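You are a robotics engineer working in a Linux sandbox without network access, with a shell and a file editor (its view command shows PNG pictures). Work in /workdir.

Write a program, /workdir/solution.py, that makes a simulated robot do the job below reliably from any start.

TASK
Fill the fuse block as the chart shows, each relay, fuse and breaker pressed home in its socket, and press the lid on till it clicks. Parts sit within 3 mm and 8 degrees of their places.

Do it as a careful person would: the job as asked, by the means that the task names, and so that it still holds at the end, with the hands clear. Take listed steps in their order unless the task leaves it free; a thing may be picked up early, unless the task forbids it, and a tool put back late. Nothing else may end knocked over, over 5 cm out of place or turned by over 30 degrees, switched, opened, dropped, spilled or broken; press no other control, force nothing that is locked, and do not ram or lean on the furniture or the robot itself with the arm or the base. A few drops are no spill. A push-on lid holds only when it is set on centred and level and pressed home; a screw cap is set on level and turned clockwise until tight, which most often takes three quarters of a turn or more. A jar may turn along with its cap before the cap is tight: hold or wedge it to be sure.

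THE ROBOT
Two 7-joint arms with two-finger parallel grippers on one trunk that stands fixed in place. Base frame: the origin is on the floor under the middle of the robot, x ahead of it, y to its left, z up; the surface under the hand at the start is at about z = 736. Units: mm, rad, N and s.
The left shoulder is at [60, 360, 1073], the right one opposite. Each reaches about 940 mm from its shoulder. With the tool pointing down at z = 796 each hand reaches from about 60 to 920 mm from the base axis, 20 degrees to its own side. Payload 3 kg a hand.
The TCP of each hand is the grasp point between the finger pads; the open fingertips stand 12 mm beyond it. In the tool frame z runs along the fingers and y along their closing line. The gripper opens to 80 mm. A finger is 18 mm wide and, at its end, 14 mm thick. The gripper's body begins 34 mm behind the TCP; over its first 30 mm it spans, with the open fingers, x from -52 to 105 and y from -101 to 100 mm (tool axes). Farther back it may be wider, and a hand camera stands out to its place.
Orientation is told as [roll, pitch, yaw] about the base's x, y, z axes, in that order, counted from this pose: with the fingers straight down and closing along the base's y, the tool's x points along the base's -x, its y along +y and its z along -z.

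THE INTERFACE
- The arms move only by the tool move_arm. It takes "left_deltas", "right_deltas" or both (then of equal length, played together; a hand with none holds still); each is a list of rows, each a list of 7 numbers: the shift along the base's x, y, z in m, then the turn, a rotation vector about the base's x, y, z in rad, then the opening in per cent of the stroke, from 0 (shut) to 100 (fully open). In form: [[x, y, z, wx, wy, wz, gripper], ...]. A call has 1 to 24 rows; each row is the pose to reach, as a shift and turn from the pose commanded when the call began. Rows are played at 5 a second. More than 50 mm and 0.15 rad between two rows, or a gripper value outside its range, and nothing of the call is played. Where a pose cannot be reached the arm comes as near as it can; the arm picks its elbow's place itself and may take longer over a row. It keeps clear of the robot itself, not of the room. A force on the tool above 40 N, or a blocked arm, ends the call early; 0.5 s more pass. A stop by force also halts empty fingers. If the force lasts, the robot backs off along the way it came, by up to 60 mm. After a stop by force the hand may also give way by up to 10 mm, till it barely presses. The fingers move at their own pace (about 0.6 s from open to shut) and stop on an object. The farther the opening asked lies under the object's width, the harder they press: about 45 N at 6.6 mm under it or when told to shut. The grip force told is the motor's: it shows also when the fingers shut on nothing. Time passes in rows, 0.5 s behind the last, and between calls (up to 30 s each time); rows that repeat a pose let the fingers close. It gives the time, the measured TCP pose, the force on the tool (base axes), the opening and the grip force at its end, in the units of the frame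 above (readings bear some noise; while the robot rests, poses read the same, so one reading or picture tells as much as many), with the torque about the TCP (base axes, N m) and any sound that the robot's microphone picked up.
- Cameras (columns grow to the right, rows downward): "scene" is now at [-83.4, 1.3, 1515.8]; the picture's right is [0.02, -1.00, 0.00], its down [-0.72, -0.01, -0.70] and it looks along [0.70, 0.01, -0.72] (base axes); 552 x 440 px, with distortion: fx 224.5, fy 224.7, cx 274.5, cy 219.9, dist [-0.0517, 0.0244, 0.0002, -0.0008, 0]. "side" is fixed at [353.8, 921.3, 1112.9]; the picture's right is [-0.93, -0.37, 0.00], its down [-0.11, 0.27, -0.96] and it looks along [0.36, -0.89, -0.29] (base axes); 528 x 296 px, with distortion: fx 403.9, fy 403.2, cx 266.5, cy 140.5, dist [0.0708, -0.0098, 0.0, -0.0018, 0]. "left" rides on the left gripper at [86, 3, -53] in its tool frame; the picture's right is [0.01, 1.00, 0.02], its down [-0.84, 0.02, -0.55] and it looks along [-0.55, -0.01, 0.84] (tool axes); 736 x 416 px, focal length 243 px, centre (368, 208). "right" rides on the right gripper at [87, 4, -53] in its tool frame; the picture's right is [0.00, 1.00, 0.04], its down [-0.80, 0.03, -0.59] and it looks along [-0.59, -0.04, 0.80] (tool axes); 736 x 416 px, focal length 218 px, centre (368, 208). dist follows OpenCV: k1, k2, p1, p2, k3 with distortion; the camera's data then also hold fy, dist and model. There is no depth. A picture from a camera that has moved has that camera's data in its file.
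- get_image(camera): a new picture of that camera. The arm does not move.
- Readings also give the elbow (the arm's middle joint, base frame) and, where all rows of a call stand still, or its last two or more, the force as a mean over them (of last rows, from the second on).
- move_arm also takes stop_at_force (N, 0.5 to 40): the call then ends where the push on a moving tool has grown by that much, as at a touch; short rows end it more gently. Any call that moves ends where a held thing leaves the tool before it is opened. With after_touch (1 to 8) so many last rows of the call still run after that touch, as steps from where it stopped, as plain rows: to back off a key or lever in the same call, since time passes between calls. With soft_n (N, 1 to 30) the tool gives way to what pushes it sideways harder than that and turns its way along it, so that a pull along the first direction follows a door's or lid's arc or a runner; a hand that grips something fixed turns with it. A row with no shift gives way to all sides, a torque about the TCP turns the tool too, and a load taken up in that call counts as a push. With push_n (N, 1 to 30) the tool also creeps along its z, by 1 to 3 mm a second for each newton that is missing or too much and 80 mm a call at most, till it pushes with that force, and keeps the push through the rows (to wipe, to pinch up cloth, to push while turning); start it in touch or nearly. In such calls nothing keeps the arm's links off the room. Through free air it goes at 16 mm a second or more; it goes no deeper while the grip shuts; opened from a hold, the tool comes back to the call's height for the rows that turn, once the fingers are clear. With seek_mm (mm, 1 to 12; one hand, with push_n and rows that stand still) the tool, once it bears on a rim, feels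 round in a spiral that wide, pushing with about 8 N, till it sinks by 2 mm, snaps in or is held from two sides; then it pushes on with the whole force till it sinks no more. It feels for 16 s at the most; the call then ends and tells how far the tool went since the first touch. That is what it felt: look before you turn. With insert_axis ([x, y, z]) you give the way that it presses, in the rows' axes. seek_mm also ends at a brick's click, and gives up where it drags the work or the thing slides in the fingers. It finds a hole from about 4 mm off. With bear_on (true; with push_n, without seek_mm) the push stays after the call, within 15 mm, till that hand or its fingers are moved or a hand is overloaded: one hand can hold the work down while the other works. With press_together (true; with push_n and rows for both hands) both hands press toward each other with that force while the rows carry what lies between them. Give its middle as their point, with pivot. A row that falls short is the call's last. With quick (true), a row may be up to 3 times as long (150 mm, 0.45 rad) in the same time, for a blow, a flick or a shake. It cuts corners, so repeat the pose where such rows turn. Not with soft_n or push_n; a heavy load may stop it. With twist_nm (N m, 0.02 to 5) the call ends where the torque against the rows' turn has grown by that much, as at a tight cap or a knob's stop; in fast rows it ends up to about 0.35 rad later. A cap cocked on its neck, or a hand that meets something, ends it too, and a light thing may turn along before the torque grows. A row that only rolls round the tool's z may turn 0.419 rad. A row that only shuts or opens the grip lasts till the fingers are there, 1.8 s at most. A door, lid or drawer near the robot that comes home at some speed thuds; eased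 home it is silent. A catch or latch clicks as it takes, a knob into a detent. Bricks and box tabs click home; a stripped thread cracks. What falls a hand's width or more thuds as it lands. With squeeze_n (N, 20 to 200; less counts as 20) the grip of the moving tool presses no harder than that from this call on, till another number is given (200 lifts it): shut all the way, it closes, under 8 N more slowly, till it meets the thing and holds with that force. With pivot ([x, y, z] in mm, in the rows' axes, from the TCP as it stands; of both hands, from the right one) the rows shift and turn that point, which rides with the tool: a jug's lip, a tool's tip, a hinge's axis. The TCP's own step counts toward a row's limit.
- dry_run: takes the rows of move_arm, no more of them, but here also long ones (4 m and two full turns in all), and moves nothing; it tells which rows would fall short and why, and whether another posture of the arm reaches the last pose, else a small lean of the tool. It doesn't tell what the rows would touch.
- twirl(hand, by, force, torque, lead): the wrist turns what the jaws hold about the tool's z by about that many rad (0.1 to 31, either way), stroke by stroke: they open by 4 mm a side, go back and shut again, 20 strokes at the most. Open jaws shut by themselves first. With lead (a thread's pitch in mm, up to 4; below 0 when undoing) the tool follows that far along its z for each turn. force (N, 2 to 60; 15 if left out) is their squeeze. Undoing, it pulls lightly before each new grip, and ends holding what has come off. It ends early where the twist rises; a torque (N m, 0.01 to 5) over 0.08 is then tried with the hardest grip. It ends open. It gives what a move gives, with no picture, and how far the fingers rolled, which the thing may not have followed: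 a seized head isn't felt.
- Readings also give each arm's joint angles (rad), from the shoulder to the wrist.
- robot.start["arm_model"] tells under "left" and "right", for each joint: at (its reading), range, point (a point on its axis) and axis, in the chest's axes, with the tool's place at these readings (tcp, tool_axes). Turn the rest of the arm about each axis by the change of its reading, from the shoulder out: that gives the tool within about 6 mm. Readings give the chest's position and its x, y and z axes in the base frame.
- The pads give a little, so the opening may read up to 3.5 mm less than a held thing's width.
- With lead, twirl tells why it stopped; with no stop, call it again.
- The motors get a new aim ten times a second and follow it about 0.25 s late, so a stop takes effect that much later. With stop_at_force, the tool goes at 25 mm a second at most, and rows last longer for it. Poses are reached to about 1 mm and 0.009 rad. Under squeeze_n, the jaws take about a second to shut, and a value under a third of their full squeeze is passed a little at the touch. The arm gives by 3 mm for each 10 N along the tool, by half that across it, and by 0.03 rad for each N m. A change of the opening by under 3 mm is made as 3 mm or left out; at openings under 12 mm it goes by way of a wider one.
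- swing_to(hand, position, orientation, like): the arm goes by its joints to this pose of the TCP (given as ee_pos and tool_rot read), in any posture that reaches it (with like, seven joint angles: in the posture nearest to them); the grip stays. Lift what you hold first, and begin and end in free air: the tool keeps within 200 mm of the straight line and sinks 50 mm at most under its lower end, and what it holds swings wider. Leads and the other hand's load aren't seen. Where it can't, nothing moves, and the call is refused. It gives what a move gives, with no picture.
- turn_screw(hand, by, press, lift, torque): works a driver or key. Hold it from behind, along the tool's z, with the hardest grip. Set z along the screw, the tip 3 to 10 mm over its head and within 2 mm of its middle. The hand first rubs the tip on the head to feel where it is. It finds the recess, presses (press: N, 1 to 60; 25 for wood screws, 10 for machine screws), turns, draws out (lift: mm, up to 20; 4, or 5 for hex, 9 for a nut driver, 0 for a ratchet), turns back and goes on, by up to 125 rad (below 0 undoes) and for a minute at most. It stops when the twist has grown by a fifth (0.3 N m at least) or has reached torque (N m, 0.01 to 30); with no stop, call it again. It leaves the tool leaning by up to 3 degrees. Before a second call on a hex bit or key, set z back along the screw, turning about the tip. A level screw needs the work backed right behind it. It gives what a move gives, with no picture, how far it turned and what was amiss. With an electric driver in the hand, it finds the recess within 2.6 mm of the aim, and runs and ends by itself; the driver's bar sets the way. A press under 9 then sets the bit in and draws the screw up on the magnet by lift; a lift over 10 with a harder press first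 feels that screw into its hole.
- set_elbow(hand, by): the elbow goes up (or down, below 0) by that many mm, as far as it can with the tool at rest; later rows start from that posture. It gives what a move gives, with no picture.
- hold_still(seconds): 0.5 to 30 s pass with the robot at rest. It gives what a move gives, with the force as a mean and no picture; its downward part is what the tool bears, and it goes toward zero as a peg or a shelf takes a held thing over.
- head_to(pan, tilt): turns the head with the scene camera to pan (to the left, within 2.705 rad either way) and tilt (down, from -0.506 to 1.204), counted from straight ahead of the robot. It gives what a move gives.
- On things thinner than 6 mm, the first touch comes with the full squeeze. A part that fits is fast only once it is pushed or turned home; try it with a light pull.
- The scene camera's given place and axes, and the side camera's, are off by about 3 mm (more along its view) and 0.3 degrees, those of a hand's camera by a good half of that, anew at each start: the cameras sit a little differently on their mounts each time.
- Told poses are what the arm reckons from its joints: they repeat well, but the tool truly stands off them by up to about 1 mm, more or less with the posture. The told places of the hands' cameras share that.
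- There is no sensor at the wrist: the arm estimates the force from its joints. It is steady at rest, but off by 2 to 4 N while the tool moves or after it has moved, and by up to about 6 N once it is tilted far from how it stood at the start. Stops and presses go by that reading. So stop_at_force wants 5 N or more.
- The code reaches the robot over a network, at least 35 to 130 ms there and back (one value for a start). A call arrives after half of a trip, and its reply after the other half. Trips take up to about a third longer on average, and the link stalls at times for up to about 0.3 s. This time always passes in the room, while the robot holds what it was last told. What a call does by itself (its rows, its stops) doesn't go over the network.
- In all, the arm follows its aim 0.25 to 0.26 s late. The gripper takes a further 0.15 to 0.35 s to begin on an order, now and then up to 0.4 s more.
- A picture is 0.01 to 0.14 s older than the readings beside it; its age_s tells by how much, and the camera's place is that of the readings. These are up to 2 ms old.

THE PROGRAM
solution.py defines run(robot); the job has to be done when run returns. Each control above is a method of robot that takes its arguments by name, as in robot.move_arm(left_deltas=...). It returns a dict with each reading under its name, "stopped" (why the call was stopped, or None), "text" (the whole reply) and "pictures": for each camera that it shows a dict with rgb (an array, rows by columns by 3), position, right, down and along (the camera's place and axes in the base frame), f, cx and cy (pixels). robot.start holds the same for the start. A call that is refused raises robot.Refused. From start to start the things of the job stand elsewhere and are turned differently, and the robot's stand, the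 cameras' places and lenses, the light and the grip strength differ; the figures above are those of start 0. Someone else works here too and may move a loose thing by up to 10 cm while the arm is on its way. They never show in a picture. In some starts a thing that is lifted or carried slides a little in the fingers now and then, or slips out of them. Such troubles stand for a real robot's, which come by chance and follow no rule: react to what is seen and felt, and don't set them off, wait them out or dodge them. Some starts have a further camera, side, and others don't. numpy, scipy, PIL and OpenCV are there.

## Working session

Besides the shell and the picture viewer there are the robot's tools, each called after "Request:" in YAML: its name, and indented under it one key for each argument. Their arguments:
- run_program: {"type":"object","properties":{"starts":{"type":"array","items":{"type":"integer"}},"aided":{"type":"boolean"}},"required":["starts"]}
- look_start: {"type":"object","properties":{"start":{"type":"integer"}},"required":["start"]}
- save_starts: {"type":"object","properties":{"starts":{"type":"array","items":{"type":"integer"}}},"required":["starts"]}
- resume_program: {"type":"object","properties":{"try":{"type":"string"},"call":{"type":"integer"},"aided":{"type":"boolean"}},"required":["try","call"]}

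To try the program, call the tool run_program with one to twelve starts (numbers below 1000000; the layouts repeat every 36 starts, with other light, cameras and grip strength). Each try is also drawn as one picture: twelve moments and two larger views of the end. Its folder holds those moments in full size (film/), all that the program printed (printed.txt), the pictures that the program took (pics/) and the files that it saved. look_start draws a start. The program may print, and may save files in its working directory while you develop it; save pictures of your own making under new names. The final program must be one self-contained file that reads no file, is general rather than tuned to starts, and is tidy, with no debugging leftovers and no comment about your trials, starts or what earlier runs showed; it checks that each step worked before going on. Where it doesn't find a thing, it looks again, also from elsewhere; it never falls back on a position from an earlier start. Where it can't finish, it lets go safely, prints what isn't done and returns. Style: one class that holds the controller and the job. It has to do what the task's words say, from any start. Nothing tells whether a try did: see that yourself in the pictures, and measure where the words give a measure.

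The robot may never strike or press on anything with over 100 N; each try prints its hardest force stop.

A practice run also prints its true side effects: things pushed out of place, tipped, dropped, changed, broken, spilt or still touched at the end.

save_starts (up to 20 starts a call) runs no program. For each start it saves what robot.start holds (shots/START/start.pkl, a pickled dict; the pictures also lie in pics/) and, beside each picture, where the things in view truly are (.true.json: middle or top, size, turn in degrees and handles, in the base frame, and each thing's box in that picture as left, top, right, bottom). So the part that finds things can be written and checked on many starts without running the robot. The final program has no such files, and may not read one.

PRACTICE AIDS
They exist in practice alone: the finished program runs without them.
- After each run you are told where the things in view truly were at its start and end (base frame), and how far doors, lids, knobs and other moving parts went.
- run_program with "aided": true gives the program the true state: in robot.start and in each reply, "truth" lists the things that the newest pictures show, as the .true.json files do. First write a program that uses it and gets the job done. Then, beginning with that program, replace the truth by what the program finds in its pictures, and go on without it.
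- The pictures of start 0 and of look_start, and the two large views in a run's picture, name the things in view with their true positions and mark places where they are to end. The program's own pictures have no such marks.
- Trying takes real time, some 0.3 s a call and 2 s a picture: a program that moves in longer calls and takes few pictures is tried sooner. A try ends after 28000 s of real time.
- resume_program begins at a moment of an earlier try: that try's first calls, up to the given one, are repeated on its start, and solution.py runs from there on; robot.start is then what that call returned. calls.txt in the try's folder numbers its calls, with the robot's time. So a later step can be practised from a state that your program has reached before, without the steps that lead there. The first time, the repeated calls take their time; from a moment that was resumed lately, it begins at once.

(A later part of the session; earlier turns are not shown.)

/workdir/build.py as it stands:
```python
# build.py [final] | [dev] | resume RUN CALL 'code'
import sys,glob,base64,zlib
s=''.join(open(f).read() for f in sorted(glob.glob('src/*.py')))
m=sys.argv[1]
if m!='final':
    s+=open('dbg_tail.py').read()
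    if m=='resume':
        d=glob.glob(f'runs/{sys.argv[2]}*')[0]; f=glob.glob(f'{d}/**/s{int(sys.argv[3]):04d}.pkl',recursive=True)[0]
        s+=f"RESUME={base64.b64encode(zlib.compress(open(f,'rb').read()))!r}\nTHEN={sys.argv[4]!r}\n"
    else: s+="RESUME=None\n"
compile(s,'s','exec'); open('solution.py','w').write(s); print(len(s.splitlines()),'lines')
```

```bash
cd /workdir && cat src/40_plan.py src/60_act.py
```

```text
    # ------------------------------------------------------------------ planning

    def gripper(self, hand, opening):
        """Boxes round the fingers, the palm, the camera and the wrist, in the tool's frame."""
        x, y, z = place(self.mount[hand])
        fingers = [box(9, side * (opening / 2 + np.array(across)), along) for side in (-1, 1)
                   for across, along in (((0, 14.5), FINGERTIP), ((0, 25), (-36, -12)))]
        return np.array(fingers + [
            box(22, 104, (-50, -34)), box(33, 104, (-100, -50)), box((-54, 0), 17, (-90, -48)),
            box((0, x + 27), (y - 27, y + 27), (-105, z + 3)), box(50, 50, (-280, -100))])

    def body(self, hand):
        """Boxes round a hand and what it holds, in the tool's frame."""
        held = boxes_of(filter(None, [self.held[hand]]))
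        return np.concatenate([self.gripper(hand, self.opening(hand)), held])

    def solids(self):
        """Boxes round all that stands on the table, except the loose parts."""
        seated = [socket for socket in self.sockets if socket.filled]
        return np.concatenate([self.fixtures, boxes_of(seated + self.lids)])

    def clutter(self):
        return np.concatenate([self.solids(), boxes_of(self.parts)])

    def obstacles(self, hand):
        return np.concatenate([self.clutter(), self.pose(OTHER[hand]) @ self.body(OTHER[hand])])

    def in_range(self, hand, goals):
        """Which poses keep the wrist within the arm's length and off the other, parked arm."""
        wrists = place(goals @ shift(z=-207))
        apart = (wrists[:, 0] > 590) | (SIDE[hand] * wrists[:, 1] > -200)
        return apart & (length(wrists - self.shoulder(hand)) < 810)

    def choose(self, hand, goals, costs, body, obstacles, room=1.0, before=shift(z=HOVER),
               margin=0.12):
        """The cheapest goal that is free and in reach, as is the pose before it; else None.

        The answer holds the joint angles for the pose before.
        """
        order = np.argsort(costs)
        order = order[(self.in_range(hand, goals) & (costs < np.inf))[order]]
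        for first in range(0, len(order), 150):
            batch = np.array(order[first:first + 150])
            boxes = goals[batch, None] @ body
            gaps = np.minimum(clearance(boxes, obstacles), clearance(before @ boxes, obstacles))
            free = (gaps >= room) & (lowest(boxes) > self.ground[2, 3])
            if not free.any():
                continue
            batch = batch[free]
            joints, reached = self.solve(hand, goals[batch], margin=margin)
            wrists = shift(*self.forward(hand, joints)[2][:, 5].T)
            reached &= clearance(wrists[:, None] @ box(45, 45, 72), obstacles) > 0
            joints, approached = self.solve(hand, before @ goals[batch], joints)
            total = (costs[batch] + 0.1 * np.abs(joints - self.joints(hand)).max(1)
                     - 0.05 * np.minimum(gaps[free], 8))
            if np.any(reached & approached):
                best = np.where(reached & approached, total, np.inf).argmin()
                return Record(hand=hand, index=batch[best], goal=goals[batch[best]],
                              joints=joints[best], cost=total[best])
        return None

    def plan_seating(self, hand, socket, grip):
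        """How a hand with the given grip reaches a socket, either way round."""
        goals = socket.pose @ turn(z=[0, np.pi]) @ grip
        body = self.gripper(hand, grip_width(socket.shape, grip))
        return self.choose(hand, goals, np.zeros(2), body, self.solids(), -1, margin=0.3)

    def seating_grips(self, socket):
        """For each hand, the grips with which it can fill a socket; leaning ones only at need."""
        tiers = [0], [10, -10], [20, -20]
        for pitches in [sum(tiers, [])] if socket.shape.name == "lid" else tiers:
            grips = top_grips(socket.shape, np.multiply(pitches, DEG))
            usable = {hand: grips[[bool(self.plan_seating(hand, socket, grip)) for grip in grips]]
                      for hand in HANDS}
            if any(map(len, usable.values())):
                break
        return usable

    def floor_under(self, thing):
        """Height of a thing's underside, or of the surface below it if that seems higher."""
        middle = place(thing.pose)[None]
        tops = [solid[2, 2:].sum() for solid in self.solids()
                if hidden(middle, middle - 30 * UP, solid[None])[0]]
        return max(lowest(boxes_of([thing])[:1]), self.ground[2, 3],
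                   *[top for top in tops if top < middle[0, 2]])

    def plan_grip(self, hand, thing, grips):
        """The best way for a hand to take a thing with one of the given grips."""
        goals = thing.pose @ grips
        steep = -goals[:, 2, 2] > np.cos(53 * DEG)
        widths = grip_width(thing.shape, grips).round(1)
        floor = self.floor_under(thing) + 1.3
        for play, width in product((13, 6), np.unique(widths[steep])):
            body = self.gripper(hand, width + play)
            options = goals[steep & (widths == width)]
            steepness = np.minimum(-options[:, 2, 2], 1)
            back = np.maximum(0, floor - lowest(options[:, None] @ body[:4])) / steepness
            costs = np.arccos(steepness) + np.linspace(0, 0.5, len(options))
            costs[back > 14] = np.inf
            way = self.choose(hand, options @ shift(z=-back), self.varied(costs, thing), body,
                              self.clutter())
            if way:
                way.width, way.play = width, play
                return way
        return None

    def plan_pick(self, thing, socket):
        """A way to take a thing: to seat it at once, to pass it on, or else to move it."""
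        hands = self.nearest_hands(place(thing.pose))
        choices = [("seat", hand, socket.grips[hand]) for hand in hands]
        choices += [("pass", hand, side_grips(thing.shape)) for hand in hands
                    if thing.shape.name != "lid" and len(socket.grips[OTHER[hand]])]
        choices += [("move", hand, grips)
                    for grips, hand in product(carrying_grips(thing.shape), hands)]
        for purpose, hand, grips in choices:
            way = self.plan_grip(hand, thing, grips)
            if way:
                way.purpose = purpose
                return way
        return None

    def plan_laying(self, hand, socket):
        """A way to put a held thing down, a part on its side, where it can be taken better."""
        held = self.held[hand]
        if held.shape.name == "lid":
            attitudes, awkward, middle = ATTITUDES[:1], np.zeros(1), 300 * SIDE[hand]
        else:
            tilt, roll = grid(np.arange(0, 181, 15) * DEG, np.arange(4) * np.pi / 2)
            attitudes, awkward, middle = turn(y=tilt) @ turn(z=roll), 10 * np.abs(np.cos(tilt)), 0
        tools = attitudes @ inverse(held.pose)
        body = np.concatenate([self.gripper(hand, held.width + 16), boxes_of([held])])
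        bottoms = lowest(tools[:, None] @ body)
        awkward += lowest(attitudes[:, None] @ held.shape.boxes) - bottoms
        tool = (shift(z=self.ground[2, 3] + 1 - bottoms) @ tools)[awkward.argmin()]

        x, y, yaw = grid(np.arange(360, 700, 25), middle + np.arange(-250, 251, 25),
                         np.arange(12) * 30 * DEG)
        spots = shift(x, y, self.ground[2, 3])
        depth, side, _ = place(inverse(self.ground) @ spots).T
        room = clearance(spots[:, None] @ box(1, 1, (0, 20)), self.clutter(), 150)
        room = np.minimum(room, -beyond(depth, side, (375, 600)))
        costs = 0.002 * np.abs(y - middle) + 0.006 * np.abs(depth + 200) - 0.015 * room
        costs += 0.3 * self.chance.random(len(costs)) - 0.4 * np.cos(2 * yaw)
        costs += self.setbacks_at(spots)
        costs[beyond(depth, side, (340, 590)) > -held.shape.half.max()] = np.inf
        goals, ways = shift(x, y) @ turn(z=yaw) @ tool, []
        for _ in range(20):
            way = self.choose(hand, goals, costs, body, self.clutter(), 6)
            if not way:
                break
            ways.append(way)
            after = self.plan_pick(Record(shape=held.shape, pose=way.goal @ held.pose), socket)
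            if after and after.purpose != "move":
                return way
            costs += 0.3 * (yaw == yaw[way.index])
            costs += 0.3 * (length(place(spots) - place(spots[way.index])) < 40)
        return next(iter(ways), None)

    def plan_slide(self, thing, socket):
        """A way to slide a thing nearer or into the open, with the shut fingertips on its top."""
        hands = self.nearest_hands(place(thing.pose))
        shoulder = self.shoulder(hands[0])
        own, clutter = boxes_of([thing]), self.clutter()
        compass = np.arange(24) * 15 * DEG + heading(self.ground[:, 0])
        bearings, spans = grid(compass, (25, 50, 80, 110, 150))
        slides = turn(z=bearings) @ shift(spans) @ turn(z=-bearings)
        tracks = np.linspace(np.eye(4), slides, 12, axis=1)
        gaps = clearance(tracks[:, :, None] @ own, self.solids(), 60)
        ends = slides @ thing.pose
        reaches = length((place(ends) - shoulder)[:, :2])
        costs = (0.004 * spans - 0.02 * gaps[:, -1] + self.setbacks_at(ends)
                 + 0.02 * np.maximum(0, reaches - 770)
                 + 0.4 * np.maximum(0, np.minimum(gaps[:, 0], 1) - gaps.min(1))
                 - 0.06 * clearance(tracks[:, 3:, None] @ own, boxes_of(self.parts), 10).min(1))
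        for index in np.argsort(costs)[:40]:
            after = Record(shape=thing.shape, pose=ends[index])
            costs[index] -= 2 * bool(self.plan_pick(after, socket))

        top = 1 / np.abs(inverse(own[0])[:3, 2]).max()
        top += thing.shape.travel * (thing.pose[2, 2] < -0.7)
        spot = place(thing.pose) + top * UP
        if thing.shape.name == "lid":
            sides = place(thing.pose @ shift([40, -40, 0, 0], [0, 0, 65, -65], top))
            spot = sides[length(sides - shoulder).argmin()]
        touches = {hand: self.fingertip_poses(hand, spot) for hand in hands}
        for index, hand in product(np.argsort(self.varied(costs, thing))[:60], hands):
            starts, body = touches[hand], self.gripper(hand, 0)
            if not len(starts):
                continue
            swept = tracks[index, ::-2, None, None] @ starts[:, None] @ body
            usable = clearance(swept, clutter).min(0) > 1
            usable &= self.solve(hand, slides[index] @ starts)[1]
            leans = np.where(usable, np.arccos(-starts[:, 2, 2]), np.inf)
            way = self.choose(hand, starts, leans, body, clutter)
            if way and self.solve(hand, tracks[index] @ way.goal, way.joints, 0.06)[1].all():
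                way.purpose, way.slide = "slide", slides[index]
                return way
        return None

    def fingertip_poses(self, hand, spot):
        """Some free poses in reach, leaning in any way, with the shut fingertips on a spot."""
        lean, aside, roll = self.chance.uniform((0.01, -1, -np.pi), (0.95, 1, np.pi), (5000, 3)).T
        bearing = heading(spot - self.shoulder(hand)) + aside + (np.pi - 1) * aside ** 5
        tools = turn(z=bearing) @ turn(y=-lean) @ facing(roll)
        low_corner = np.clip(tools[:, 2, :2] / 0.15, -1, 1) * (7, 11)
        tools = shift(*spot) @ tools @ shift(*low_corner.T, -FINGERTIP)
        tools = tools[self.in_range(hand, tools)]
        room = clearance(tools[:, None] @ self.gripper(hand, 0), self.clutter(), 8)
        costs = np.arccos(-tools[:, 2, 2]) - 0.05 * room + 0.5 * self.chance.random(len(tools))
        return tools[room > 1][np.argsort(costs[room > 1])[:150]]

    def varied(self, costs, thing):
        """Costs that differ from the last time if something has gone wrong at a thing's place."""
        return costs + 0.25 * self.setbacks_at(thing.pose) * self.chance.random(len(costs))

    def setbacks_at(self, poses):
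        """How often a thing near each pose has been left short of its socket."""
        return sum(length(spot - place(poses)) < 30 for spot in self.setbacks)

    # ------------------------------------------------------------------ handling things

    def take(self, hand, shape, pose, width):
        """Shut the fingers, which centre and square a thing. Returns whether it is there."""
        self.move(hand, opening=0)
        if abs(self.opening(hand) - width) > 3.5:
            return False
        inside = inverse(self.pose(hand)) @ pose
        across = inside[:3, np.abs(inside[1, :3]).argmax()]
        squared = turn(*np.cross(across * np.sign(across[1]), (0, 1, 0))) @ inside
        squared[:3, 3] = place(inside) * (1, 0, 1)
        self.held[hand] = Record(shape=shape, pose=squared, width=width)
        return True

    def release(self, hand, play):
        self.held[hand] = None
        self.move(hand, opening=self.opening(hand) + play)

    def pick(self, thing, way):
        hand = way.hand
        self.park(OTHER[hand])
        self.travel(hand, shift(z=HOVER) @ way.goal, way.joints)
        if self.move(hand, shift(z=50) @ way.goal, way.width + way.play, step=15):
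            self.move(hand, way.goal, step=4, stop_at_force=12)
        taken = (length(place(self.pose(hand)) - place(way.goal)) < 3
                 and self.take(hand, thing.shape, thing.pose, way.width))
        if taken and not self.move(hand, shift(z=20) @ way.goal, step=5, stop_at_force=15):
            self.check_grip(hand)
            taken = self.strain(hand, STEADY_PULL, 50,
                                lambda: self.pose(hand)[2, 3] > way.goal[2, 3] + 18)
        if not taken:
            self.release(hand, max(way.width + way.play - self.opening(hand), 4))
            self.rise(hand)
            raise RuntimeError(f"the {hand} hand did not get hold of the {thing.shape.name}")
        self.move(hand, shift(z=HOVER) @ way.goal, step=20)
        self.check_grip(hand)

    def lay_down(self, hand, socket):
        held = self.held[hand]
        way = self.plan_laying(hand, socket)
        if not way:
            raise RuntimeError(f"there is no free spot for the {held.shape.name}")
        self.park(OTHER[hand])
        self.carry(hand, shift(z=HOVER) @ way.goal, way.joints)
        self.move(hand, shift(z=60) @ way.goal, step=25)
        self.check_grip(hand)
        self.set_down(hand)

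    def set_down(self, hand):
        """Lower a held thing until it touches, and let go of it."""
        held = self.held[hand]
        height = lowest(self.pose(hand) @ self.body(hand)) - self.ground[2, 3]
        self.move(hand, shift(z=1 - height) @ self.pose(hand), step=3, stop_at_force=8)
        self.leave(held.shape, self.pose(hand) @ held.pose)
        self.release(hand, 16)
        self.rise(hand)

    def slide(self, thing, way):
        hand = way.hand
        self.park(OTHER[hand])
        self.travel(hand, shift(z=HOVER) @ way.goal, way.joints)
        self.move(hand, shift(z=40) @ way.goal, opening=0, step=15)
        touched = not self.move(hand, shift(z=-8) @ way.goal, step=2, stop_at_force=6)
        if not touched or self.pose(hand)[2, 3] > way.goal[2, 3] + 12:
            self.rise(hand)
            raise RuntimeError(f"the fingertips did not get onto the {thing.shape.name}")
        start = self.pose(hand)
        self.move(hand, shift(z=-2) @ start)
        self.move(hand, way.slide @ shift(z=-2) @ start, step=3, stop_at_force=14)
        self.leave(thing.shape, shift(*(place(self.pose(hand)) - place(start))[:2]) @ thing.pose)
        self.rise(hand)

    def hand_over(self, giver, grips):
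        """Pass a part to the other hand, which takes it from the top with one of the grips."""
        taker, held = OTHER[giver], self.held[giver]
        x, z = grid(np.arange(420, 561, 20), self.ground[2, 3] + np.array([115, 135, 160]))
        offers = shift(x, 0, z) @ turn(x=-SIDE[giver] * 55 * DEG) @ facing(-SIDE[giver] * 90 * DEG)
        both = np.concatenate([self.body(giver), *[
            held.pose @ grip @ self.gripper(taker, STROKE) for grip in grips[:2]]])
        costs = 0.01 * np.abs(place(inverse(self.ground) @ offers)[:, 0] + 190) + 0.03 * z
        offer = self.choose(giver, offers, costs, both, self.clutter(), 15, np.eye(4))
        if not offer:
            raise RuntimeError("there is no room to pass a part on")
        self.carry(giver, offer.goal, offer.joints)

        part = self.pose(giver) @ held.pose
        width, before = grip_width(held.shape, grips[0]), shift(*70 * part[:3, 2])
        giving_hand = self.pose(giver) @ self.gripper(giver, held.width)
        way = self.choose(taker, part @ grips, 0.05 * grips[:, 2, 3],
                          self.gripper(taker, width + 12), giving_hand, -0.5, before)
        if not way:
            raise RuntimeError(f"the {held.shape.name} sits badly in the {giver} hand")
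        self.travel(taker, before @ way.goal, way.joints)
        taken = (self.move(taker, way.goal @ shift(z=-25), width + 16, step=10)
                 and self.move(taker, way.goal, step=5, stop_at_force=10)
                 and self.take(taker, held.shape, self.pose(giver) @ held.pose, width))
        leaving = giver if taken else taker
        self.release(leaving, 14)
        self.move(leaving, self.pose(leaving) @ shift(z=-100), step=15)
        self.park(leaving)
        self.check_grip(OTHER[leaving])
        if not taken:
            raise RuntimeError(f"the {taker} hand did not get the {held.shape.name} from the other")

    def strain(self, hand, force, steps, done):
        """Pull up, or below zero push down, with a steady force, yielding to forces from the side.

        Returns whether the aim was reached within so many steps. The load is taken off again.
        """
        aim, felt, reached = place(self.pose(hand)), np.zeros(3), False
        for _ in range(steps):
            step = np.clip(0.17 * (felt + force * UP), -6, 6) + 0.2 * self.chance.normal(size=3)
            if not self.move(hand, shift(*step) @ self.pose(hand), step=3, rest=2):
                return done()
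            aim, felt, reached = aim + step, np.array(self.state[hand + "_wrist_force"]), done()
            if reached:
                break
        self.move(hand, shift(*place(self.pose(hand)) - aim) @ self.pose(hand), step=5)
        return reached or done()

    def bear_down(self, hand):
        """Press until something snaps. Returns whether it has."""
        return self.snapped or self.strain(hand, -HARD_PUSH, 14, lambda: self.snapped)

    def tamp(self, hand, socket, goal):
        """Press on the top of a thing that sticks in its socket, with the fingers shut."""
        top = (socket.pose @ socket.shape.handle)[2, 2:].sum() + socket.shape.travel
        self.move(hand, shift(z=top + FINGERTIP + 6 - goal[2, 3]) @ goal, step=10)
        self.move(hand, opening=0)
        return self.bear_down(hand)

    def enter(self, hand, socket, goal):
        """Feel for the place where a held thing yields to a light push or sinks below the rim."""
        rim = socket.shape.travel
        for offset in np.multiply(SEARCH, 1.6 + 0.7 * (socket.tries % 3)):
            above = shift(*goal[:2, :2] @ offset, rim + 6) @ goal
            self.move(hand, shift(z=6) @ above, step=5, stop_at_force=10)
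            self.move(hand, above, stop_at_force=10)
            heights = []
            for force in (TOUCH, LIGHT_PUSH):
                self.check_grip(hand)
                self.move(hand, shift(z=-30) @ self.pose(hand), step=2, stop_at_force=force)
                if self.snapped:
                    return True
                heights.append(self.pose(hand)[2, 3] - goal[2, 3])
            self.check_grip(hand)
            if heights[1] < max(heights[0] - 2.5, rim - 3.5):
                return True
            self.rise(hand, 25)
        return False

    def press_home(self, hand, socket):
        """Set a held thing into its socket and press it until it snaps in."""
        name = socket.shape.name
        way = self.plan_seating(hand, socket, inverse(self.held[hand].pose))
        if not way:
            raise RuntimeError(f"the {name} sits badly in the {hand} hand")
        self.carry(hand, shift(z=65) @ way.goal, way.joints)
        self.snapped = False
        entered = self.enter(hand, socket, way.goal)
        socket.tries += 1
        if not entered:
            if socket is not self.rim and socket.tries > 1:
                self.leave(socket.shape, socket.pose)  # so as to look what lies on the socket
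            raise RuntimeError(f"the {name} does not go in")
        self.bear_down(hand)
        self.release(hand, 6)
        socket.filled = self.snapped or self.tamp(hand, socket, way.goal)
        self.rise(hand)
        if not socket.filled:
            self.leave(socket.shape, socket.pose)
            raise RuntimeError(f"the {name} did not snap in")

    def free_hands(self, socket):
        """After a setback, lift the hands clear and put down what they hold."""
        for hand in HANDS:
            lack = self.block_top()[2, 3] + HOVER - self.pose(hand)[2, 3]
            if lack > 0 and self.pose(hand)[2, 2] < -0.8:
                self.rise(hand, lack)
        for hand in HANDS:
            self.attempt(self.check_grip, hand)
            for _ in range(3):
                if self.held[hand]:
                    self.attempt(self.lay_down, hand, socket)
            if self.held[hand]:
                self.set_down(hand)

    def advance(self, thing, socket, aside=False):
        """Bring a thing into its socket, or else (or if asked) aside, where it is easy to take."""
        self.parts = [part for part in self.parts if part is not thing]
        self.lids = [lid for lid in self.lids if lid is not thing]
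        others = len(self.parts + self.lids)
        self.aim, socket.grips = socket, self.seating_grips(socket)
        try:
            way = self.plan_pick(thing, socket) or self.plan_slide(thing, socket)
            if not way:
                raise RuntimeError(f"the {thing.shape.name} cannot be reached")
            if way.purpose == "slide":
                self.slide(thing, way)
                return
            self.pick(thing, way)
            if way.purpose == "move" or aside:
                self.lay_down(way.hand, socket)
            elif way.purpose == "pass":
                self.hand_over(way.hand, socket.grips[OTHER[way.hand]])
                self.press_home(OTHER[way.hand], socket)
            else:
                self.press_home(way.hand, socket)
        except RuntimeError:
            self.free_hands(socket)
            if len(self.parts + self.lids) == others:
                self.leave(thing.shape, thing.pose)
            raise
        finally:
            if not socket.filled:
                self.setbacks.append(place(thing.pose))
```

```bash
cd /workdir && cat src/50_look.py
```

```text
    # ------------------------------------------------------------------ looking

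    def make_view(self, hand, picture):
        told = shift(*picture["position"])
        told[:3, :3] = np.transpose([picture["right"], picture["down"], picture["along"]])
        view = Record(hand=hand, told=told, focal=picture["f"], rgb=picture["rgb"],
                      centre=np.array([picture["cx"], picture["cy"]]) - 0.5,
                      grey=picture["rgb"].mean(2, dtype=np.float32))
        self.correct(view)
        fingers = project(view, place(self.pose(hand) @ shift(9, 0, FINGERTIP)))
        view.limit = np.array([view.grey.shape[1], fingers[1]]) - 8
        if self.neutral:
            develop(view, self.neutral[hand])
        return view

    def correct(self, view):
        view.camera = shift(*self.arm_offset[view.hand]) @ view.told @ self.mount_error[view.hand]

    def picture(self, hand):
        return self.make_view(hand, self.robot.get_image(camera=hand)["pictures"][hand])

    def look(self, hand, target, distance, yaw=None, pitch=0.0, apart_from=None):
        """A view of a point from as steeply above it as the arm allows.

        The tool keeps near the given yaw and pitch, and the camera apart from another view's.
        """
        slants, bearings = grid(np.arange(15, 61, 15) * DEG, np.arange(12) * 30 * DEG)
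        directions = np.vstack([UP, (turn(z=bearings) @ turn(y=slants))[:, :3, 2]])
        eyes = target + distance * directions
        around = target + np.array([(0, 0, 0), (9, 9, 0), (9, -9, 0), (-9, 9, 0), (-9, -9, 0)])
        blocked = hidden(eyes[:, None], around, self.solids()).mean(1)
        costs = np.arccos(directions[:, 2]) + 3 * blocked
        if apart_from:
            taken = unit(place(apart_from.camera) - target)
            costs += 4 * np.maximum(0, 0.5 - length(directions - taken))

        which, yaws, pitches, leans = grid(
            range(len(eyes)), np.arange(-180, 180, 20) * DEG, (-0.35, 0, 0.35), (0, 0.45))
        bearing = heading(target - self.shoulder(hand))
        tools = turn(leans * np.sin(bearing), -leans * np.cos(bearing)) @ facing(yaws, pitches)
        cameras = tools @ self.mount[hand]
        tools = shift(*(eyes[which] - place(cameras)).T) @ tools
        sight = -(directions[which, None] @ cameras[:, :3, :3])[:, 0]
        off_centre = sight[:, :2] / np.maximum(sight[:, 2:], 0.01) - (0, -0.25)
        framed = (np.abs(off_centre) < (0.45, 0.27)).all(1)
        costs = costs[which] + 0.3 * (leans + length(off_centre)) + 0.15 * np.abs(pitches - pitch)
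        if yaw is not None:
            costs += 2 * (1 - np.cos(yaws - yaw)) + 2 * np.abs(pitches - pitch)
        self.go(hand, tools[framed], costs[framed])
        return self.picture(hand)

    def calibrate(self, views):
        """Fit the block's pose and size, the cameras' mounts and the offset between the arms."""
        guesses = [find_print(view) for view in views]
        sightings = [sight_sockets(view, guess.pose, guess.scale)
                     for view, guess in zip(views, guesses)]
        rough = guesses[np.argmax([len(places) for places, _ in sightings])]
        spread = np.r_[[30] * 3, 0.1, 0.1, [1.5] * 3, ([2] * 3 + [0.004] * 3) * 2]

        def residuals(unknowns):
            values = unknowns * spread
            self.scale = rough.scale + values[4]
            self.ground = (rough.pose @ shift(*values[:3] - BLOCK_HEIGHT * UP) @ turn(z=values[3]))
            for hand, error in zip(HANDS, values[8:].reshape(2, 6)):
                self.arm_offset[hand] = SIDE[hand] * values[5:8] / 2
                self.mount_error[hand] = shift(*error[:3]) @ turn(*error[3:])
            errors = [0.5 * unknowns]
            for view, (places, pixels) in zip(views, sightings):
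                self.correct(view)
                errors.append(project(view, apply(self.block_top(), self.scale * places)) - pixels)
            return np.concatenate(errors, axis=None)

        for _ in range(2):
            solution = least_squares(residuals, np.zeros(len(spread)), loss="soft_l1", f_scale=0.5)
            errors = residuals(solution.x)[len(spread):]
            sightings = [sight_sockets(view, self.block_top(), self.scale) for view in views]
        if len(errors) < 8 * len(views) or np.median(np.abs(errors)) > 0.6:
            raise RuntimeError("the views of the block do not agree")
        for hand in HANDS:
            tops = [flatten(view, view.rgb, self.block_top(), *lattice(55, 85, 5))
                    for view in views if view.hand == hand]
            self.neutral[hand] = np.median(tops, (0, 1, 2))
        for view in views:
            develop(view, self.neutral[view.hand])

    def block_top(self):
        return self.ground @ shift(z=self.scale * BLOCK_HEIGHT)

    def find_holder(self, side, views):
        """The best match of the slotted holder on one side of the block."""
        shape = make_shape([stretch(self.scale) @ HOLDER_BOXES[side]], GREY, 22)
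        x, y, yaw = grid(np.arange(-150, 100, 8), np.arange(190, 380, 8), np.arange(-12, 13, 4))
        guesses = self.ground @ shift(x, SIDE[side] * y) @ turn(z=yaw * DEG)
        beside_block = place(self.ground @ shift(0, 270 * SIDE[side], 50))
        return fit(shape, guesses, self.clearest(views, beside_block, 4) or views, 2 * LEVEL)

    def find_lid(self, views):
        """The best match of the lid at the largest black patches over the table."""
        shape, pitch = make_lid(self.scale), 10
        points = top_points(self.ground @ WORK_AREA, pitch) + 2 * shape.half[2] * UP
        weights = np.array([clarity(view, points - 5 * UP, self.fixtures) for view in views])
        black = [sample(view.paints[BLACK], project(view, points)) for view in views]
        black = ndimage.gaussian_filter((weights * black).sum(0) / (weights.sum(0) + 0.05), 4)
        matches = []
        for _ in range(3):
            spot = points.reshape(-1, 3)[black.argmax()]
            black[length(points - spot) < 80] = 0
            guesses = resting_poses(shape, spot - 2 * shape.half[2] * UP, 48, 8, ATTITUDES[:1])
            clearest = self.clearest(views, spot + 20 * UP, 3) or views
            matches.append(fit(shape, guesses, clearest, 2 * LEVEL))
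            if matches[-1].score > 0.45:
                break
        return best_of(matches)

    def look_twice(self, target, distance):
        """Views of a point from two sides, by the nearer hand while the other keeps away."""
        hand, other = self.nearest_hands(target)
        self.park(other)
        first = self.look(hand, target, distance)
        return [first, self.look(hand, target, distance, apart_from=first)]

    def inspect_lid(self):
        """Look closely at the lid, and farther around if it is not where it was."""
        target = place(self.lids[0].pose) + 25 * UP
        for distance in (240, 330, 280):
            views = self.look_twice(target, distance)
            self.lids = []
            self.lids = [self.find_lid(views)]
            moved = length((place(self.lids[0].pose) - target)[:2])
            if self.lids[0].score > 0.35 and moved < 40:
                return True
            if moved < 250:
                target = place(self.lids[0].pose) + 25 * UP
        return False

    def inspect(self, target, distance, radius):
        """Note the loose parts round a place anew. Returns them, the nearest first."""
        found = self.find_parts(self.look_twice(target, distance), target, radius)
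        self.parts = found + [
            part for part in self.parts if body_gap(part, boxes_of(found)) > -3
            and length(place(part.pose) - target) > (40 if doubtful(part) else 15)]
        return sorted(found, key=lambda part: length(place(part.pose) - target))

    def survey(self, distance, offset):
        """Look over the whole work area and note the holders, the lid and all loose parts."""
        views, self.spare_views = self.spare_views, []
        ahead = heading(self.ground[:, 0])
        for hand in HANDS:
            self.park(OTHER[hand])
            for x, y, yaw in ((-210, 130, 0), (-160, 400, 0), (120, 400, 0), (-30, 135, 0),
                              (140, 130, np.pi)):
                target = place(self.ground @ shift(x, SIDE[hand] * (y + offset), 8))
                views.append(self.look(hand, target, distance, ahead + yaw, 0.35))
        if not self.surfaces:
            matches = [self.find_holder(side, views) for side in HANDS]
            holders = boxes_of([match for match in matches if match.score > 0.2])
            self.surfaces = [self.ground @ WORK_AREA, *holders]
            self.fixtures = np.concatenate([self.fixtures, holders])
        self.lids = []
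        self.lids = [self.find_lid(views)]
        self.parts = self.find_parts(views, place(self.ground), np.inf)
        self.pair_fuses()

    def pair_fuses(self):
        """Pair the fuses with the chart's cells all at once, to learn how the light shifts hues."""
        fuses = [part for part in self.parts if part.shape.name == "fuse" and not doubtful(part)]
        sockets = [socket for socket in self.empty_sockets() if socket.shape.name == "fuse"]
        likeness = [unit(fuse.tint) @ socket.printed for fuse, socket in product(fuses, sockets)]
        likeness = np.reshape(likeness, (len(fuses), len(sockets))) - np.cos(18 * DEG)
        for row, column in zip(*linear_sum_assignment(np.maximum(likeness, 0), maximize=True)):
            if likeness[row, column] > 0:
                sockets[column].tint = unit(sockets[column].printed + unit(fuses[row].tint))

    def clearest(self, views, point, count):
        solids = self.solids()
        shares = np.array([clarity(view, point[None], solids)[0] for view in views])
        return [views[index] for index in np.argsort(-shares)[:count] if shares[index] > 0]

    def identify(self, spot, views, slotted):
        """The best matches of each kind of part at a spot on a surface, which may have slots."""
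        shapes = shapes_of(self.sockets)
        around = place(shift(*spot) @ shift(*grid((-8, 0, 8), (-8, 0, 8), [6])))[None]
        paints = np.mean([[sample(paint, project(view, around)) for paint in view.paints]
                          for view in views], 0).max((1, 2))
        matches = []
        for shape in [shape for shape in shapes if paints[shape.paint] >= 0.4 * paints.max()]:
            guesses = resting_poses(shape, spot, 12, 4, ATTITUDES[:3] if slotted else ATTITUDES)
            guesses[:, 0, 2, 3] -= shape.travel * slotted
            guesses[:, 1] = guesses[:, 1] @ turn(y=shape.lean)
            matches.append(fit(shape, guesses, views, LEVEL))
        best = best_of(matches).score
        if best < 0.55 and len(views) > 1:
            roll, pitch, yaw, rise = grid(TILTS, TILTS, np.arange(4) * np.pi / 2, (2, 6, 10))
            for level in [match for match in matches if match.score > best - 0.15]:
                guesses = turn(roll, pitch) @ turn(z=yaw) @ level.pose
                guesses[:, :3, 3] = place(level.pose) + rise[:, None] * UP
                matches.append(fit(level.shape, guesses, views, FREE))
                matches[-1].score -= 0.1
        return matches

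    def find_strays(self, views, centre, radius):
        """Matches of missing parts in any pose on the block, or on and between the seated ones."""
        solids = self.solids()
        points = top_points(self.fixtures[0], 4).reshape(-1, 1, 3) + np.outer(range(4, 45, 5), UP)
        points = points[length((points[:, 0] - centre)[:, :2]) < radius]
        views = self.clearest(views, points[:, -1].mean(0), 3) if len(points) else []
        if len(views) < 2:
            return []
        views = [against_block(view) for view in views]
        weights = np.array([clarity(view, points, solids) for view in views])
        spots = shift(*points.reshape(-1, 3).T)
        room = clearance(spots[:, None] @ box(1, 1, 1), solids)
        roll, pitch, yaw = grid(TILTS, TILTS, np.arange(0, 180, 18) * DEG)
        attitudes = (turn(roll, pitch) @ turn(z=yaw))[:, None] @ ATTITUDES[:3]
        matches = []
        for shape in shapes_of(self.empty_sockets()):
            paint = [sample(view.paints[shape.paint], project(view, points)) for view in views]
            paint = ((weights * paint).sum(0) / (weights.sum(0) + 0.05)).ravel()
            left = spots[(paint > 0.7) & (room > shape.half.min() - 3) & (room < 22)]
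            for _ in range(20):
                if len(left):
                    near = max(length(place(left)[::3, None] - place(left)) < 12, key=np.sum)
                    rough = fit(shape, left[near, None, None] @ attitudes, views, FREE)
                    matches.append(fit(shape, rough.pose @ QUARTER_TURNS, views, FREE))
                    matches[-1].score -= 0.8 * discord(matches[-1], views)
                    left = left[~near]
        matches = [part for part in matches if part.score > 0.3 and body_gap(part, solids) > -3.5]
        return [part for part in matches if not doubtful(part) or part is best_of(matches)]

    def find_parts(self, views, centre, radius):
        """The loose parts that the views show near a point."""
        solids = self.solids()
        matches = self.find_strays(views, centre, 0.8 * radius)
        for index, surface in enumerate(self.surfaces + list(boxes_of(self.lids)[:1])):
            points = top_points(surface, 3) + 3 * UP
            near = length((points - centre)[..., :2]) < radius
            if not near.any():
                continue
            odd = oddness(views, points, solids)
            unexplained = ndimage.gaussian_filter(odd, 1.3) * near
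            while unexplained.max() > 0.55:
                oddest = (unexplained + 0.01 * ndimage.uniform_filter(odd, 9)).argmax()
                spot = points.reshape(-1, 3)[oddest]
                unexplained[length(points - spot) < 15] = 0
                clearest = self.clearest(views, spot, 3) or views[:1]
                likely = [part for part in self.identify(spot - 3 * UP, clearest, index > 0)
                          if part.score > 0.3 and body_gap(part, solids) > -7
                          and np.sum(odd[covered(points, boxes_of([part])[:1])] - 0.6) > 0]
                if likely:
                    matches.append(best_of(likely))
                    explained = covered(points, boxes_of(matches[-1:]))
                    unexplained[ndimage.binary_dilation(explained, iterations=3)] = 0
        parts = []
        for part in sorted(matches, key=lambda match: -match.score):
            if body_gap(part, boxes_of(parts)) > -4:
                inside = apply(part.pose, part.shape.points[len(part.shape.steps):][:8])
                part.tint = tint_at(self.clearest(views, place(part.pose), 3) or views, inside)
                parts.append(part)
        return parts
```

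```bash
cd /workdir && python build.py dev && timeout 500 python smoke.py 020_start6 250 | tail -1; grep "Traceback\|Error" /tmp/smoke/log.txt | head; python build.py final && python -m pyflakes solution.py 2>&1 | head; grep -n "open(\|pickle\|truth" solution.py | head; tail -5 solution.py
```

```text
1734 lines
3 setbacks; Not in place:
1624 lines
python3.13: No module named pyflakes
            print("Not in place:", ", ".join((names if self.sockets else ["all parts"]) + ["lid"]))


def run(robot):
    FuseBlockJob(robot).run()
```

```bash
cd /workdir && cat src/20_vision.py
```

```text
# ---------------------------------------------------------------------- finding the block's print

def beyond(x, y, half):
    """How far points lie outside a rectangle round the origin; below zero inside it."""
    return np.maximum(np.abs(x) - half[0], np.abs(y) - half[1])


def socket_print(style, x, y, line):
    to_frame = np.abs(beyond(np.abs(x) - style.slot[0], np.abs(y) - style.slot[1], style.frame))
    to_line = np.minimum(np.abs(beyond(x, y, style.outline)), to_frame + 0.8 * line)
    return np.float32(np.exp(-0.5 * (to_line / line) ** 2))


def lattice(half_x, half_y, pitch):
    """Coordinates of a raster round the origin, with x along its rows."""
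    rows, columns = int(half_x / pitch), int(half_y / pitch)
    return np.mgrid[-rows:rows + 1, -columns:columns + 1] * pitch


def flatten(view, image, plane, x, y):
    """What an image shows at a raster of points on a plane."""
    return sample(image, project(view, apply(plane, np.stack([x, y, 0 * x], -1))))


def match_pattern(flat, pattern, plane, pitch, yaws, scales):
    """The best correlation of a turned and scaled pattern with a raster on a plane."""
    size = np.array(pattern.shape)
    matches = []
    for yaw, scale in product(yaws, scales):
        rotation = turn(z=yaw)[:2, :2]
        half = (np.abs(rotation) @ size * scale / 2).astype(int)
        offsets = np.moveaxis(lattice(*half, 1), 0, -1) @ rotation / scale
        template = sample(np.float32(pattern - pattern.mean()), (offsets + size // 2)[..., ::-1])
        scores = cv2.matchTemplate(flat, template, cv2.TM_CCOEFF_NORMED)
        peak = np.unravel_index(scores.argmax(), scores.shape) + half - np.array(flat.shape) // 2
        matches.append(Record(score=scores.max(), scale=scale,
                              pose=plane @ shift(*peak * pitch) @ turn(z=yaw)))
    return best_of(matches)


def find_print(view):
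    """The rough pose and scale of the block's top in one view."""
    pitch = 1.5
    plane = shift(670, 0, ROUGH_TABLE_HEIGHT + BLOCK_HEIGHT)
    flat = flatten(view, view.grey, plane, *lattice(250, 520, pitch))
    lines = np.minimum(cv2.morphologyEx(np.log(flat + 20), cv2.MORPH_TOPHAT, np.ones((5, 5))), 0.4)
    x, y = lattice(66, 97, pitch)
    pattern = sum(socket_print(STYLES[style], x - a, y - b, 1.4) for style, a, b in SOCKETS)
    return match_pattern(lines, pattern, plane, pitch,
                         np.arange(-30, 31, 3) * DEG, np.arange(0.82, 1.19, 0.03))


def sight_sockets(view, block, scale):
    """The sockets that a view shows near where they are expected: nominal places and pixels."""
    pitch, slack = 1 / 3, 21
    places, pixels = [], []
    for style, x, y in SOCKETS:
        half = np.ceil(STYLES[style].outline) + 2.1
        plane = block @ stretch(scale) @ shift(x, y)
        flat = flatten(view, view.grey, plane, *lattice(*half + slack * pitch, pitch))
        template = socket_print(STYLES[style], *lattice(*half, pitch), 0.6)
        scores = cv2.matchTemplate(flat, template, cv2.TM_CCOEFF_NORMED)
        if scores.max() > 0.55:
            peak = ndimage.center_of_mass(np.maximum(scores - 0.85 * scores.max(), 0))
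            places.append((x, y, 0))
            pixels.append(project(view, place(plane @ shift(*np.subtract(peak, slack) * pitch))))
    return np.reshape(places, (-1, 3)), np.reshape(pixels, (-1, 2))


# ---------------------------------------------------------------------- fitting shapes to views

CLEAR_MATCH = 0.47
# The moves that a fit may try, one to a row: a shift and a turn in the base's axes.
FREE = np.diag([1.5, 1.5, 1.5, 0.1, 0.1, 0.1])
LEVEL = FREE[[0, 1, 5]]
# Upright, on the broad side, on the narrow side and on the head.
ATTITUDES = turn(x=[0, 0, np.pi / 2, np.pi], y=[0, np.pi / 2, 0, 0])
TILTS = (-0.37, 0, 0.37)
QUARTER_TURNS = turn(*Rotation.create_group("O").as_rotvec().T)


def best_of(matches):
    return max(matches, key=lambda match: match.score)


def doubtful(thing):
    """Whether a thing is known only from a poor match."""
    return thing.score is not None and thing.score < CLEAR_MATCH


def develop(view, neutral):
    """Add maps of colour, paint and edge direction to a view, given the colour of a mid grey."""
    red, green, blue = cv2.split(cv2.GaussianBlur(np.float32(view.rgb / neutral), (0, 0), 0.7))
    light, brightest = (red + green + blue) / 3, np.maximum(np.maximum(red, green), blue)
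    opposed = np.dstack([0.6 * light, red - (green + blue) / 2, 0.87 * (green - blue)])
    tint = opposed[..., 1:] / (brightest[..., None] + 0.15)
    unprinted = cv2.morphologyEx(light, cv2.MORPH_OPEN, np.ones((7, 7)))
    view.colour = np.dstack([tint, 0.2 * np.log(unprinted + 0.15)])
    vivid = length(tint)
    plain = np.clip(2 - 2.4 * vivid / np.clip(np.percentile(vivid, 75), 0.2, 0.55), 0, 1)
    dark = np.clip(4 - 5.5 * brightest, 0, 1)
    unlike_wood = np.maximum(-tint[..., 0], 0)
    view.paints = [dark, plain * (1 - dark), np.clip(5 * (vivid + unlike_wood) - 1.5, 0, 1)]
    across, down = (cv2.Scharr(opposed, -1, *order) / 32 for order in ((1, 0), (0, 1)))
    strongest = cv2.dilate((across ** 2 + down ** 2).sum(2), np.ones((3, 3)))
    doubled_angle = np.dstack([(across ** 2 - down ** 2).sum(2), 2 * (across * down).sum(2)])
    edges = doubled_angle / (strongest[..., None] + 0.02 ** 2)
    view.edges = [cv2.GaussianBlur(edges, (0, 0), blur) * blur for blur in (3.0, 1.4)] + [edges]


def against_block(view):
    """A view in which black and grey only count where they differ from the block's mid grey."""
    lighter = 20 * view.colour[..., 2] - 0.55
    plain = view.paints[BLACK] + view.paints[GREY]
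    paints = [np.clip(plain * (0.4 + sign * lighter), 0, 1) for sign in (-1, 1)]
    paints = [cv2.blur(paint, (5, 5)) for paint in paints + [view.paints[COLOURED]]]
    return Record(**{**vars(view), "paints": paints})


def discord(part, views):
    """How much the views differ on a part's upper face. Where there is none, they differ much."""
    body = max(boxes_of([part])[0] @ QUARTER_TURNS, key=lambda solid: unit(solid[:3, 2])[2])
    across = np.linspace(-0.7, 0.7, 9)
    face = apply(body, np.stack(grid(across, across, [1]), -1))[None]
    looks = np.log([sample(view.grey, project(view, face))[0] + 30 for view in views])
    return (looks - looks.mean(1, keepdims=True)).std(0).mean()


def agreement(shape, poses, views, sharpness=2):
    """How well a shape at each of a stack of poses explains the views, from about 0 to 1."""
    count = len(shape.steps)
    body = shape.on_body[:count]
    total = 0
    for view in views:
        to_camera = np.float32(inverse(view.camera) @ poses)
        eyes = -place(to_camera)[:, None] @ to_camera[:, :3, :3]
        local = apply(to_camera, np.float32(shape.points))
        rays = local[..., :2] / np.maximum(local[..., 2:], 1)
        pixels = np.float32(view.centre) + np.float32(view.focal) * rays
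        shown = np.ones(rays.shape[:2], bool)
        shown[:, ~shape.on_body] = ~hidden(eyes, shape.points[~shape.on_body], shape.boxes[:1])

        steps = np.float32(shape.steps) @ np.swapaxes(to_camera[:, :3, :3], 1, 2)
        u, v = np.moveaxis(steps[..., :2] - rays[:, :count] * steps[..., 2:], -1, 0)
        size = np.hypot(u, v) + 1e-6
        cosine, sine = np.moveaxis(sample(view.edges[sharpness], pixels[:, :count]), -1, 0)
        edge = (cosine * (v * v - u * u) - 2 * sine * u * v) / size ** 2
        one, two = (eyes[:, 0] @ normal.T > (normal * shape.points[:count]).sum(1)
                    for normal in shape.faces)
        outline, crease = one ^ two, one & two & body
        weight = size * shown[:, :count] * (outline * np.where(body, 1, 0.5) + 0.2 * crease)
        total += (edge * weight).sum(1) / weight.sum(1)

        if shape.paint is not None:
            paint = sample(view.paints[shape.paint], pixels[:, count:])[:, :8]
            metal, pins = sample(view.paints[GREY], pixels[:, count:])[:, 8:], shown[:, count + 8:]
            total += 0.4 * (paint.mean(1) - 1) + 0.15 * (metal * pins).sum(1) / (pins.sum(1) + 1)
    return total / len(views)


def polish(shape, poses, views, freedom, rounds):
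    """Improve each of a few poses by ever smaller trial moves."""
    chance = np.random.default_rng(0)
    for size, sharpness in rounds:
        moves = size * chance.normal(size=(8 * len(freedom), len(freedom))) @ freedom
        moves[0] = 0
        trials = turn(*moves[:, 3:].T * 20 / length(shape.half)) @ poses[:, None]
        trials[..., :3, 3] = place(poses)[:, None] + moves[:, :3]
        scores = agreement(shape, trials.reshape(-1, 4, 4), views, sharpness)
        scores = scores.reshape(len(poses), -1)
        poses = trials[np.arange(len(poses)), scores.argmax(1)]
    order = np.argsort(-scores.max(1))
    return poses[order], scores.max()


def fit(shape, guesses, views, freedom):
    """The best match of a shape near any of a stack of poses."""
    guesses = guesses.reshape(-1, 4, 4)
    batches = np.array_split(guesses, len(guesses) // 1000 + 1)
    scores = np.concatenate([agreement(shape, batch, views, 0) for batch in batches])
    poses = guesses[np.argsort(-scores)[:200]]
    bodies = poses @ shape.boxes[0]
    alike = length(bodies[:, None] - bodies).max(-1) < 6
    poses = poses[~np.tril(alike, -1).any(1)][:20]
    poses, _ = polish(shape, poses, views, freedom, [(1.5, 1), (1, 1), (0.6, 1), (0.3, 2)])
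    lengthwise = shift(*np.outer(poses[0, :2, 2], (4, -4))) @ poses[0]
    poses, score = polish(shape, np.concatenate([poses[:4], lengthwise]), views, freedom,
                          [(0.5 * 0.72 ** n, 2) for n in range(7)])
    return Record(shape=shape, pose=poses[0], score=score)


def find_chart(views, ground):
    """The pose and scale of the chart's face, which leans back from the table behind the block."""
    pitch = 4
    x, y = lattice(135, 190, pitch)
    pattern = -sum(beyond(x - CHART_ZOOM * a, y - CHART_ZOOM * b, STYLES[style].cell) < 0
                   for style, a, b in SOCKETS)
    guesses = []
    for view, yaw in product(views, np.arange(-32, 33, 4) * DEG):
        plane = ground @ shift(320, 0, CHART_HEIGHT / 2) @ turn(z=yaw) @ turn(y=-60 * DEG)
        flat = flatten(view, np.float32(view.rgb.min(2)), plane, *lattice(350, 700, pitch))
        guess = match_pattern(flat, pattern, plane, pitch, [0], np.geomspace(0.6, 1.8, 45))
        eye, ray = place(view.camera), place(guess.pose) - place(view.camera)
        to_table = (eye[2] - ground[2, 3]) / (guess.scale * CHART_HEIGHT / 2 - ray[2])
        guess.pose[:3, 3], guess.scale = eye + to_table * ray, to_table * guess.scale
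        guesses.append(guess)
    guess = best_of(guesses)
    x, y, yaw = grid(np.arange(-24, 25, 8), np.arange(-16, 17, 8), np.arange(-6, 7, 3) * DEG)
    matches = []
    for scale in guess.scale * np.linspace(0.95, 1.05, 7):
        poses = turn(z=yaw) @ guess.pose
        poses[:, :3, 3] = place(shift(x, y, (scale - guess.scale) * CHART_HEIGHT / 2) @ guess.pose)
        matches.append(fit(make_chart(scale), poses, views, 2 * LEVEL))
    return best_of(matches)


def resting_poses(shape, spot, reach, pitch, attitudes):
    """Poses in which a shape may rest on a level surface near a spot on it."""
    steps = np.arange(-reach, reach + 1, pitch)
    x, y, yaw = grid(steps, steps, np.arange(0, 2 * np.pi, 1.3 * pitch / length(shape.half)))
    around = (shift(*spot) @ shift(x, y) @ turn(z=yaw))[np.hypot(x, y) < 1.15 * reach]
    return around[:, None] @ shift(z=-lowest(attitudes[:, None] @ shape.boxes)) @ attitudes


def clarity(view, points, solids):
    """How much of a view a level patch at each point fills: nothing where it is out of sight."""
    pixels = project(view, points)
    toward = place(view.camera) - points
    share = toward[..., 2] * (250 / length(toward)) ** 3 / 250
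    seen = (pixels > 8).all(-1) & (pixels < view.limit).all(-1) & (share > 0.15)
    seen[seen] = ~hidden(place(view.camera)[None], points[seen], solids)
    return share * seen


def top_points(solid, pitch):
    """A raster of points on the top of a box, away from its edges."""
    half = length(solid[:3, :2].T)
    x, y = lattice(*half - 5, pitch)
    return apply(solid, np.stack([x / half[0], y / half[1], np.ones(x.shape)], -1))


def oddness(views, points, solids):
    """For a raster of points, the share of the views in which each differs from most others.

    On a vivid surface a change of hue counts most, since shadows change the rest.
    """
    odd, total = np.zeros(points.shape[:2]), 0.05
    for view in views:
        weight = clarity(view, points, solids)
        if np.count_nonzero(weight) > 150:
            colours = sample(view.colour, project(view, points))
            usual = np.median(colours[weight > 0], 0)
            vivid = length(usual[:2])
            change = (colours - usual * (0.95, 0.95, 1)) @ turn(z=heading(usual))[:3, :3]
            odd += weight * (length(change * (1, 1 + 3 * vivid, 1)) > 0.05 + 0.22 * vivid)
            total += weight
    return odd / total


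def tint_at(views, points):
    """The typical tint at some points: a vector whose direction is the hue."""
    return np.median([sample(view.colour, project(view, points[None]))[0, :, :2]
                      for view in views], (0, 1))
```

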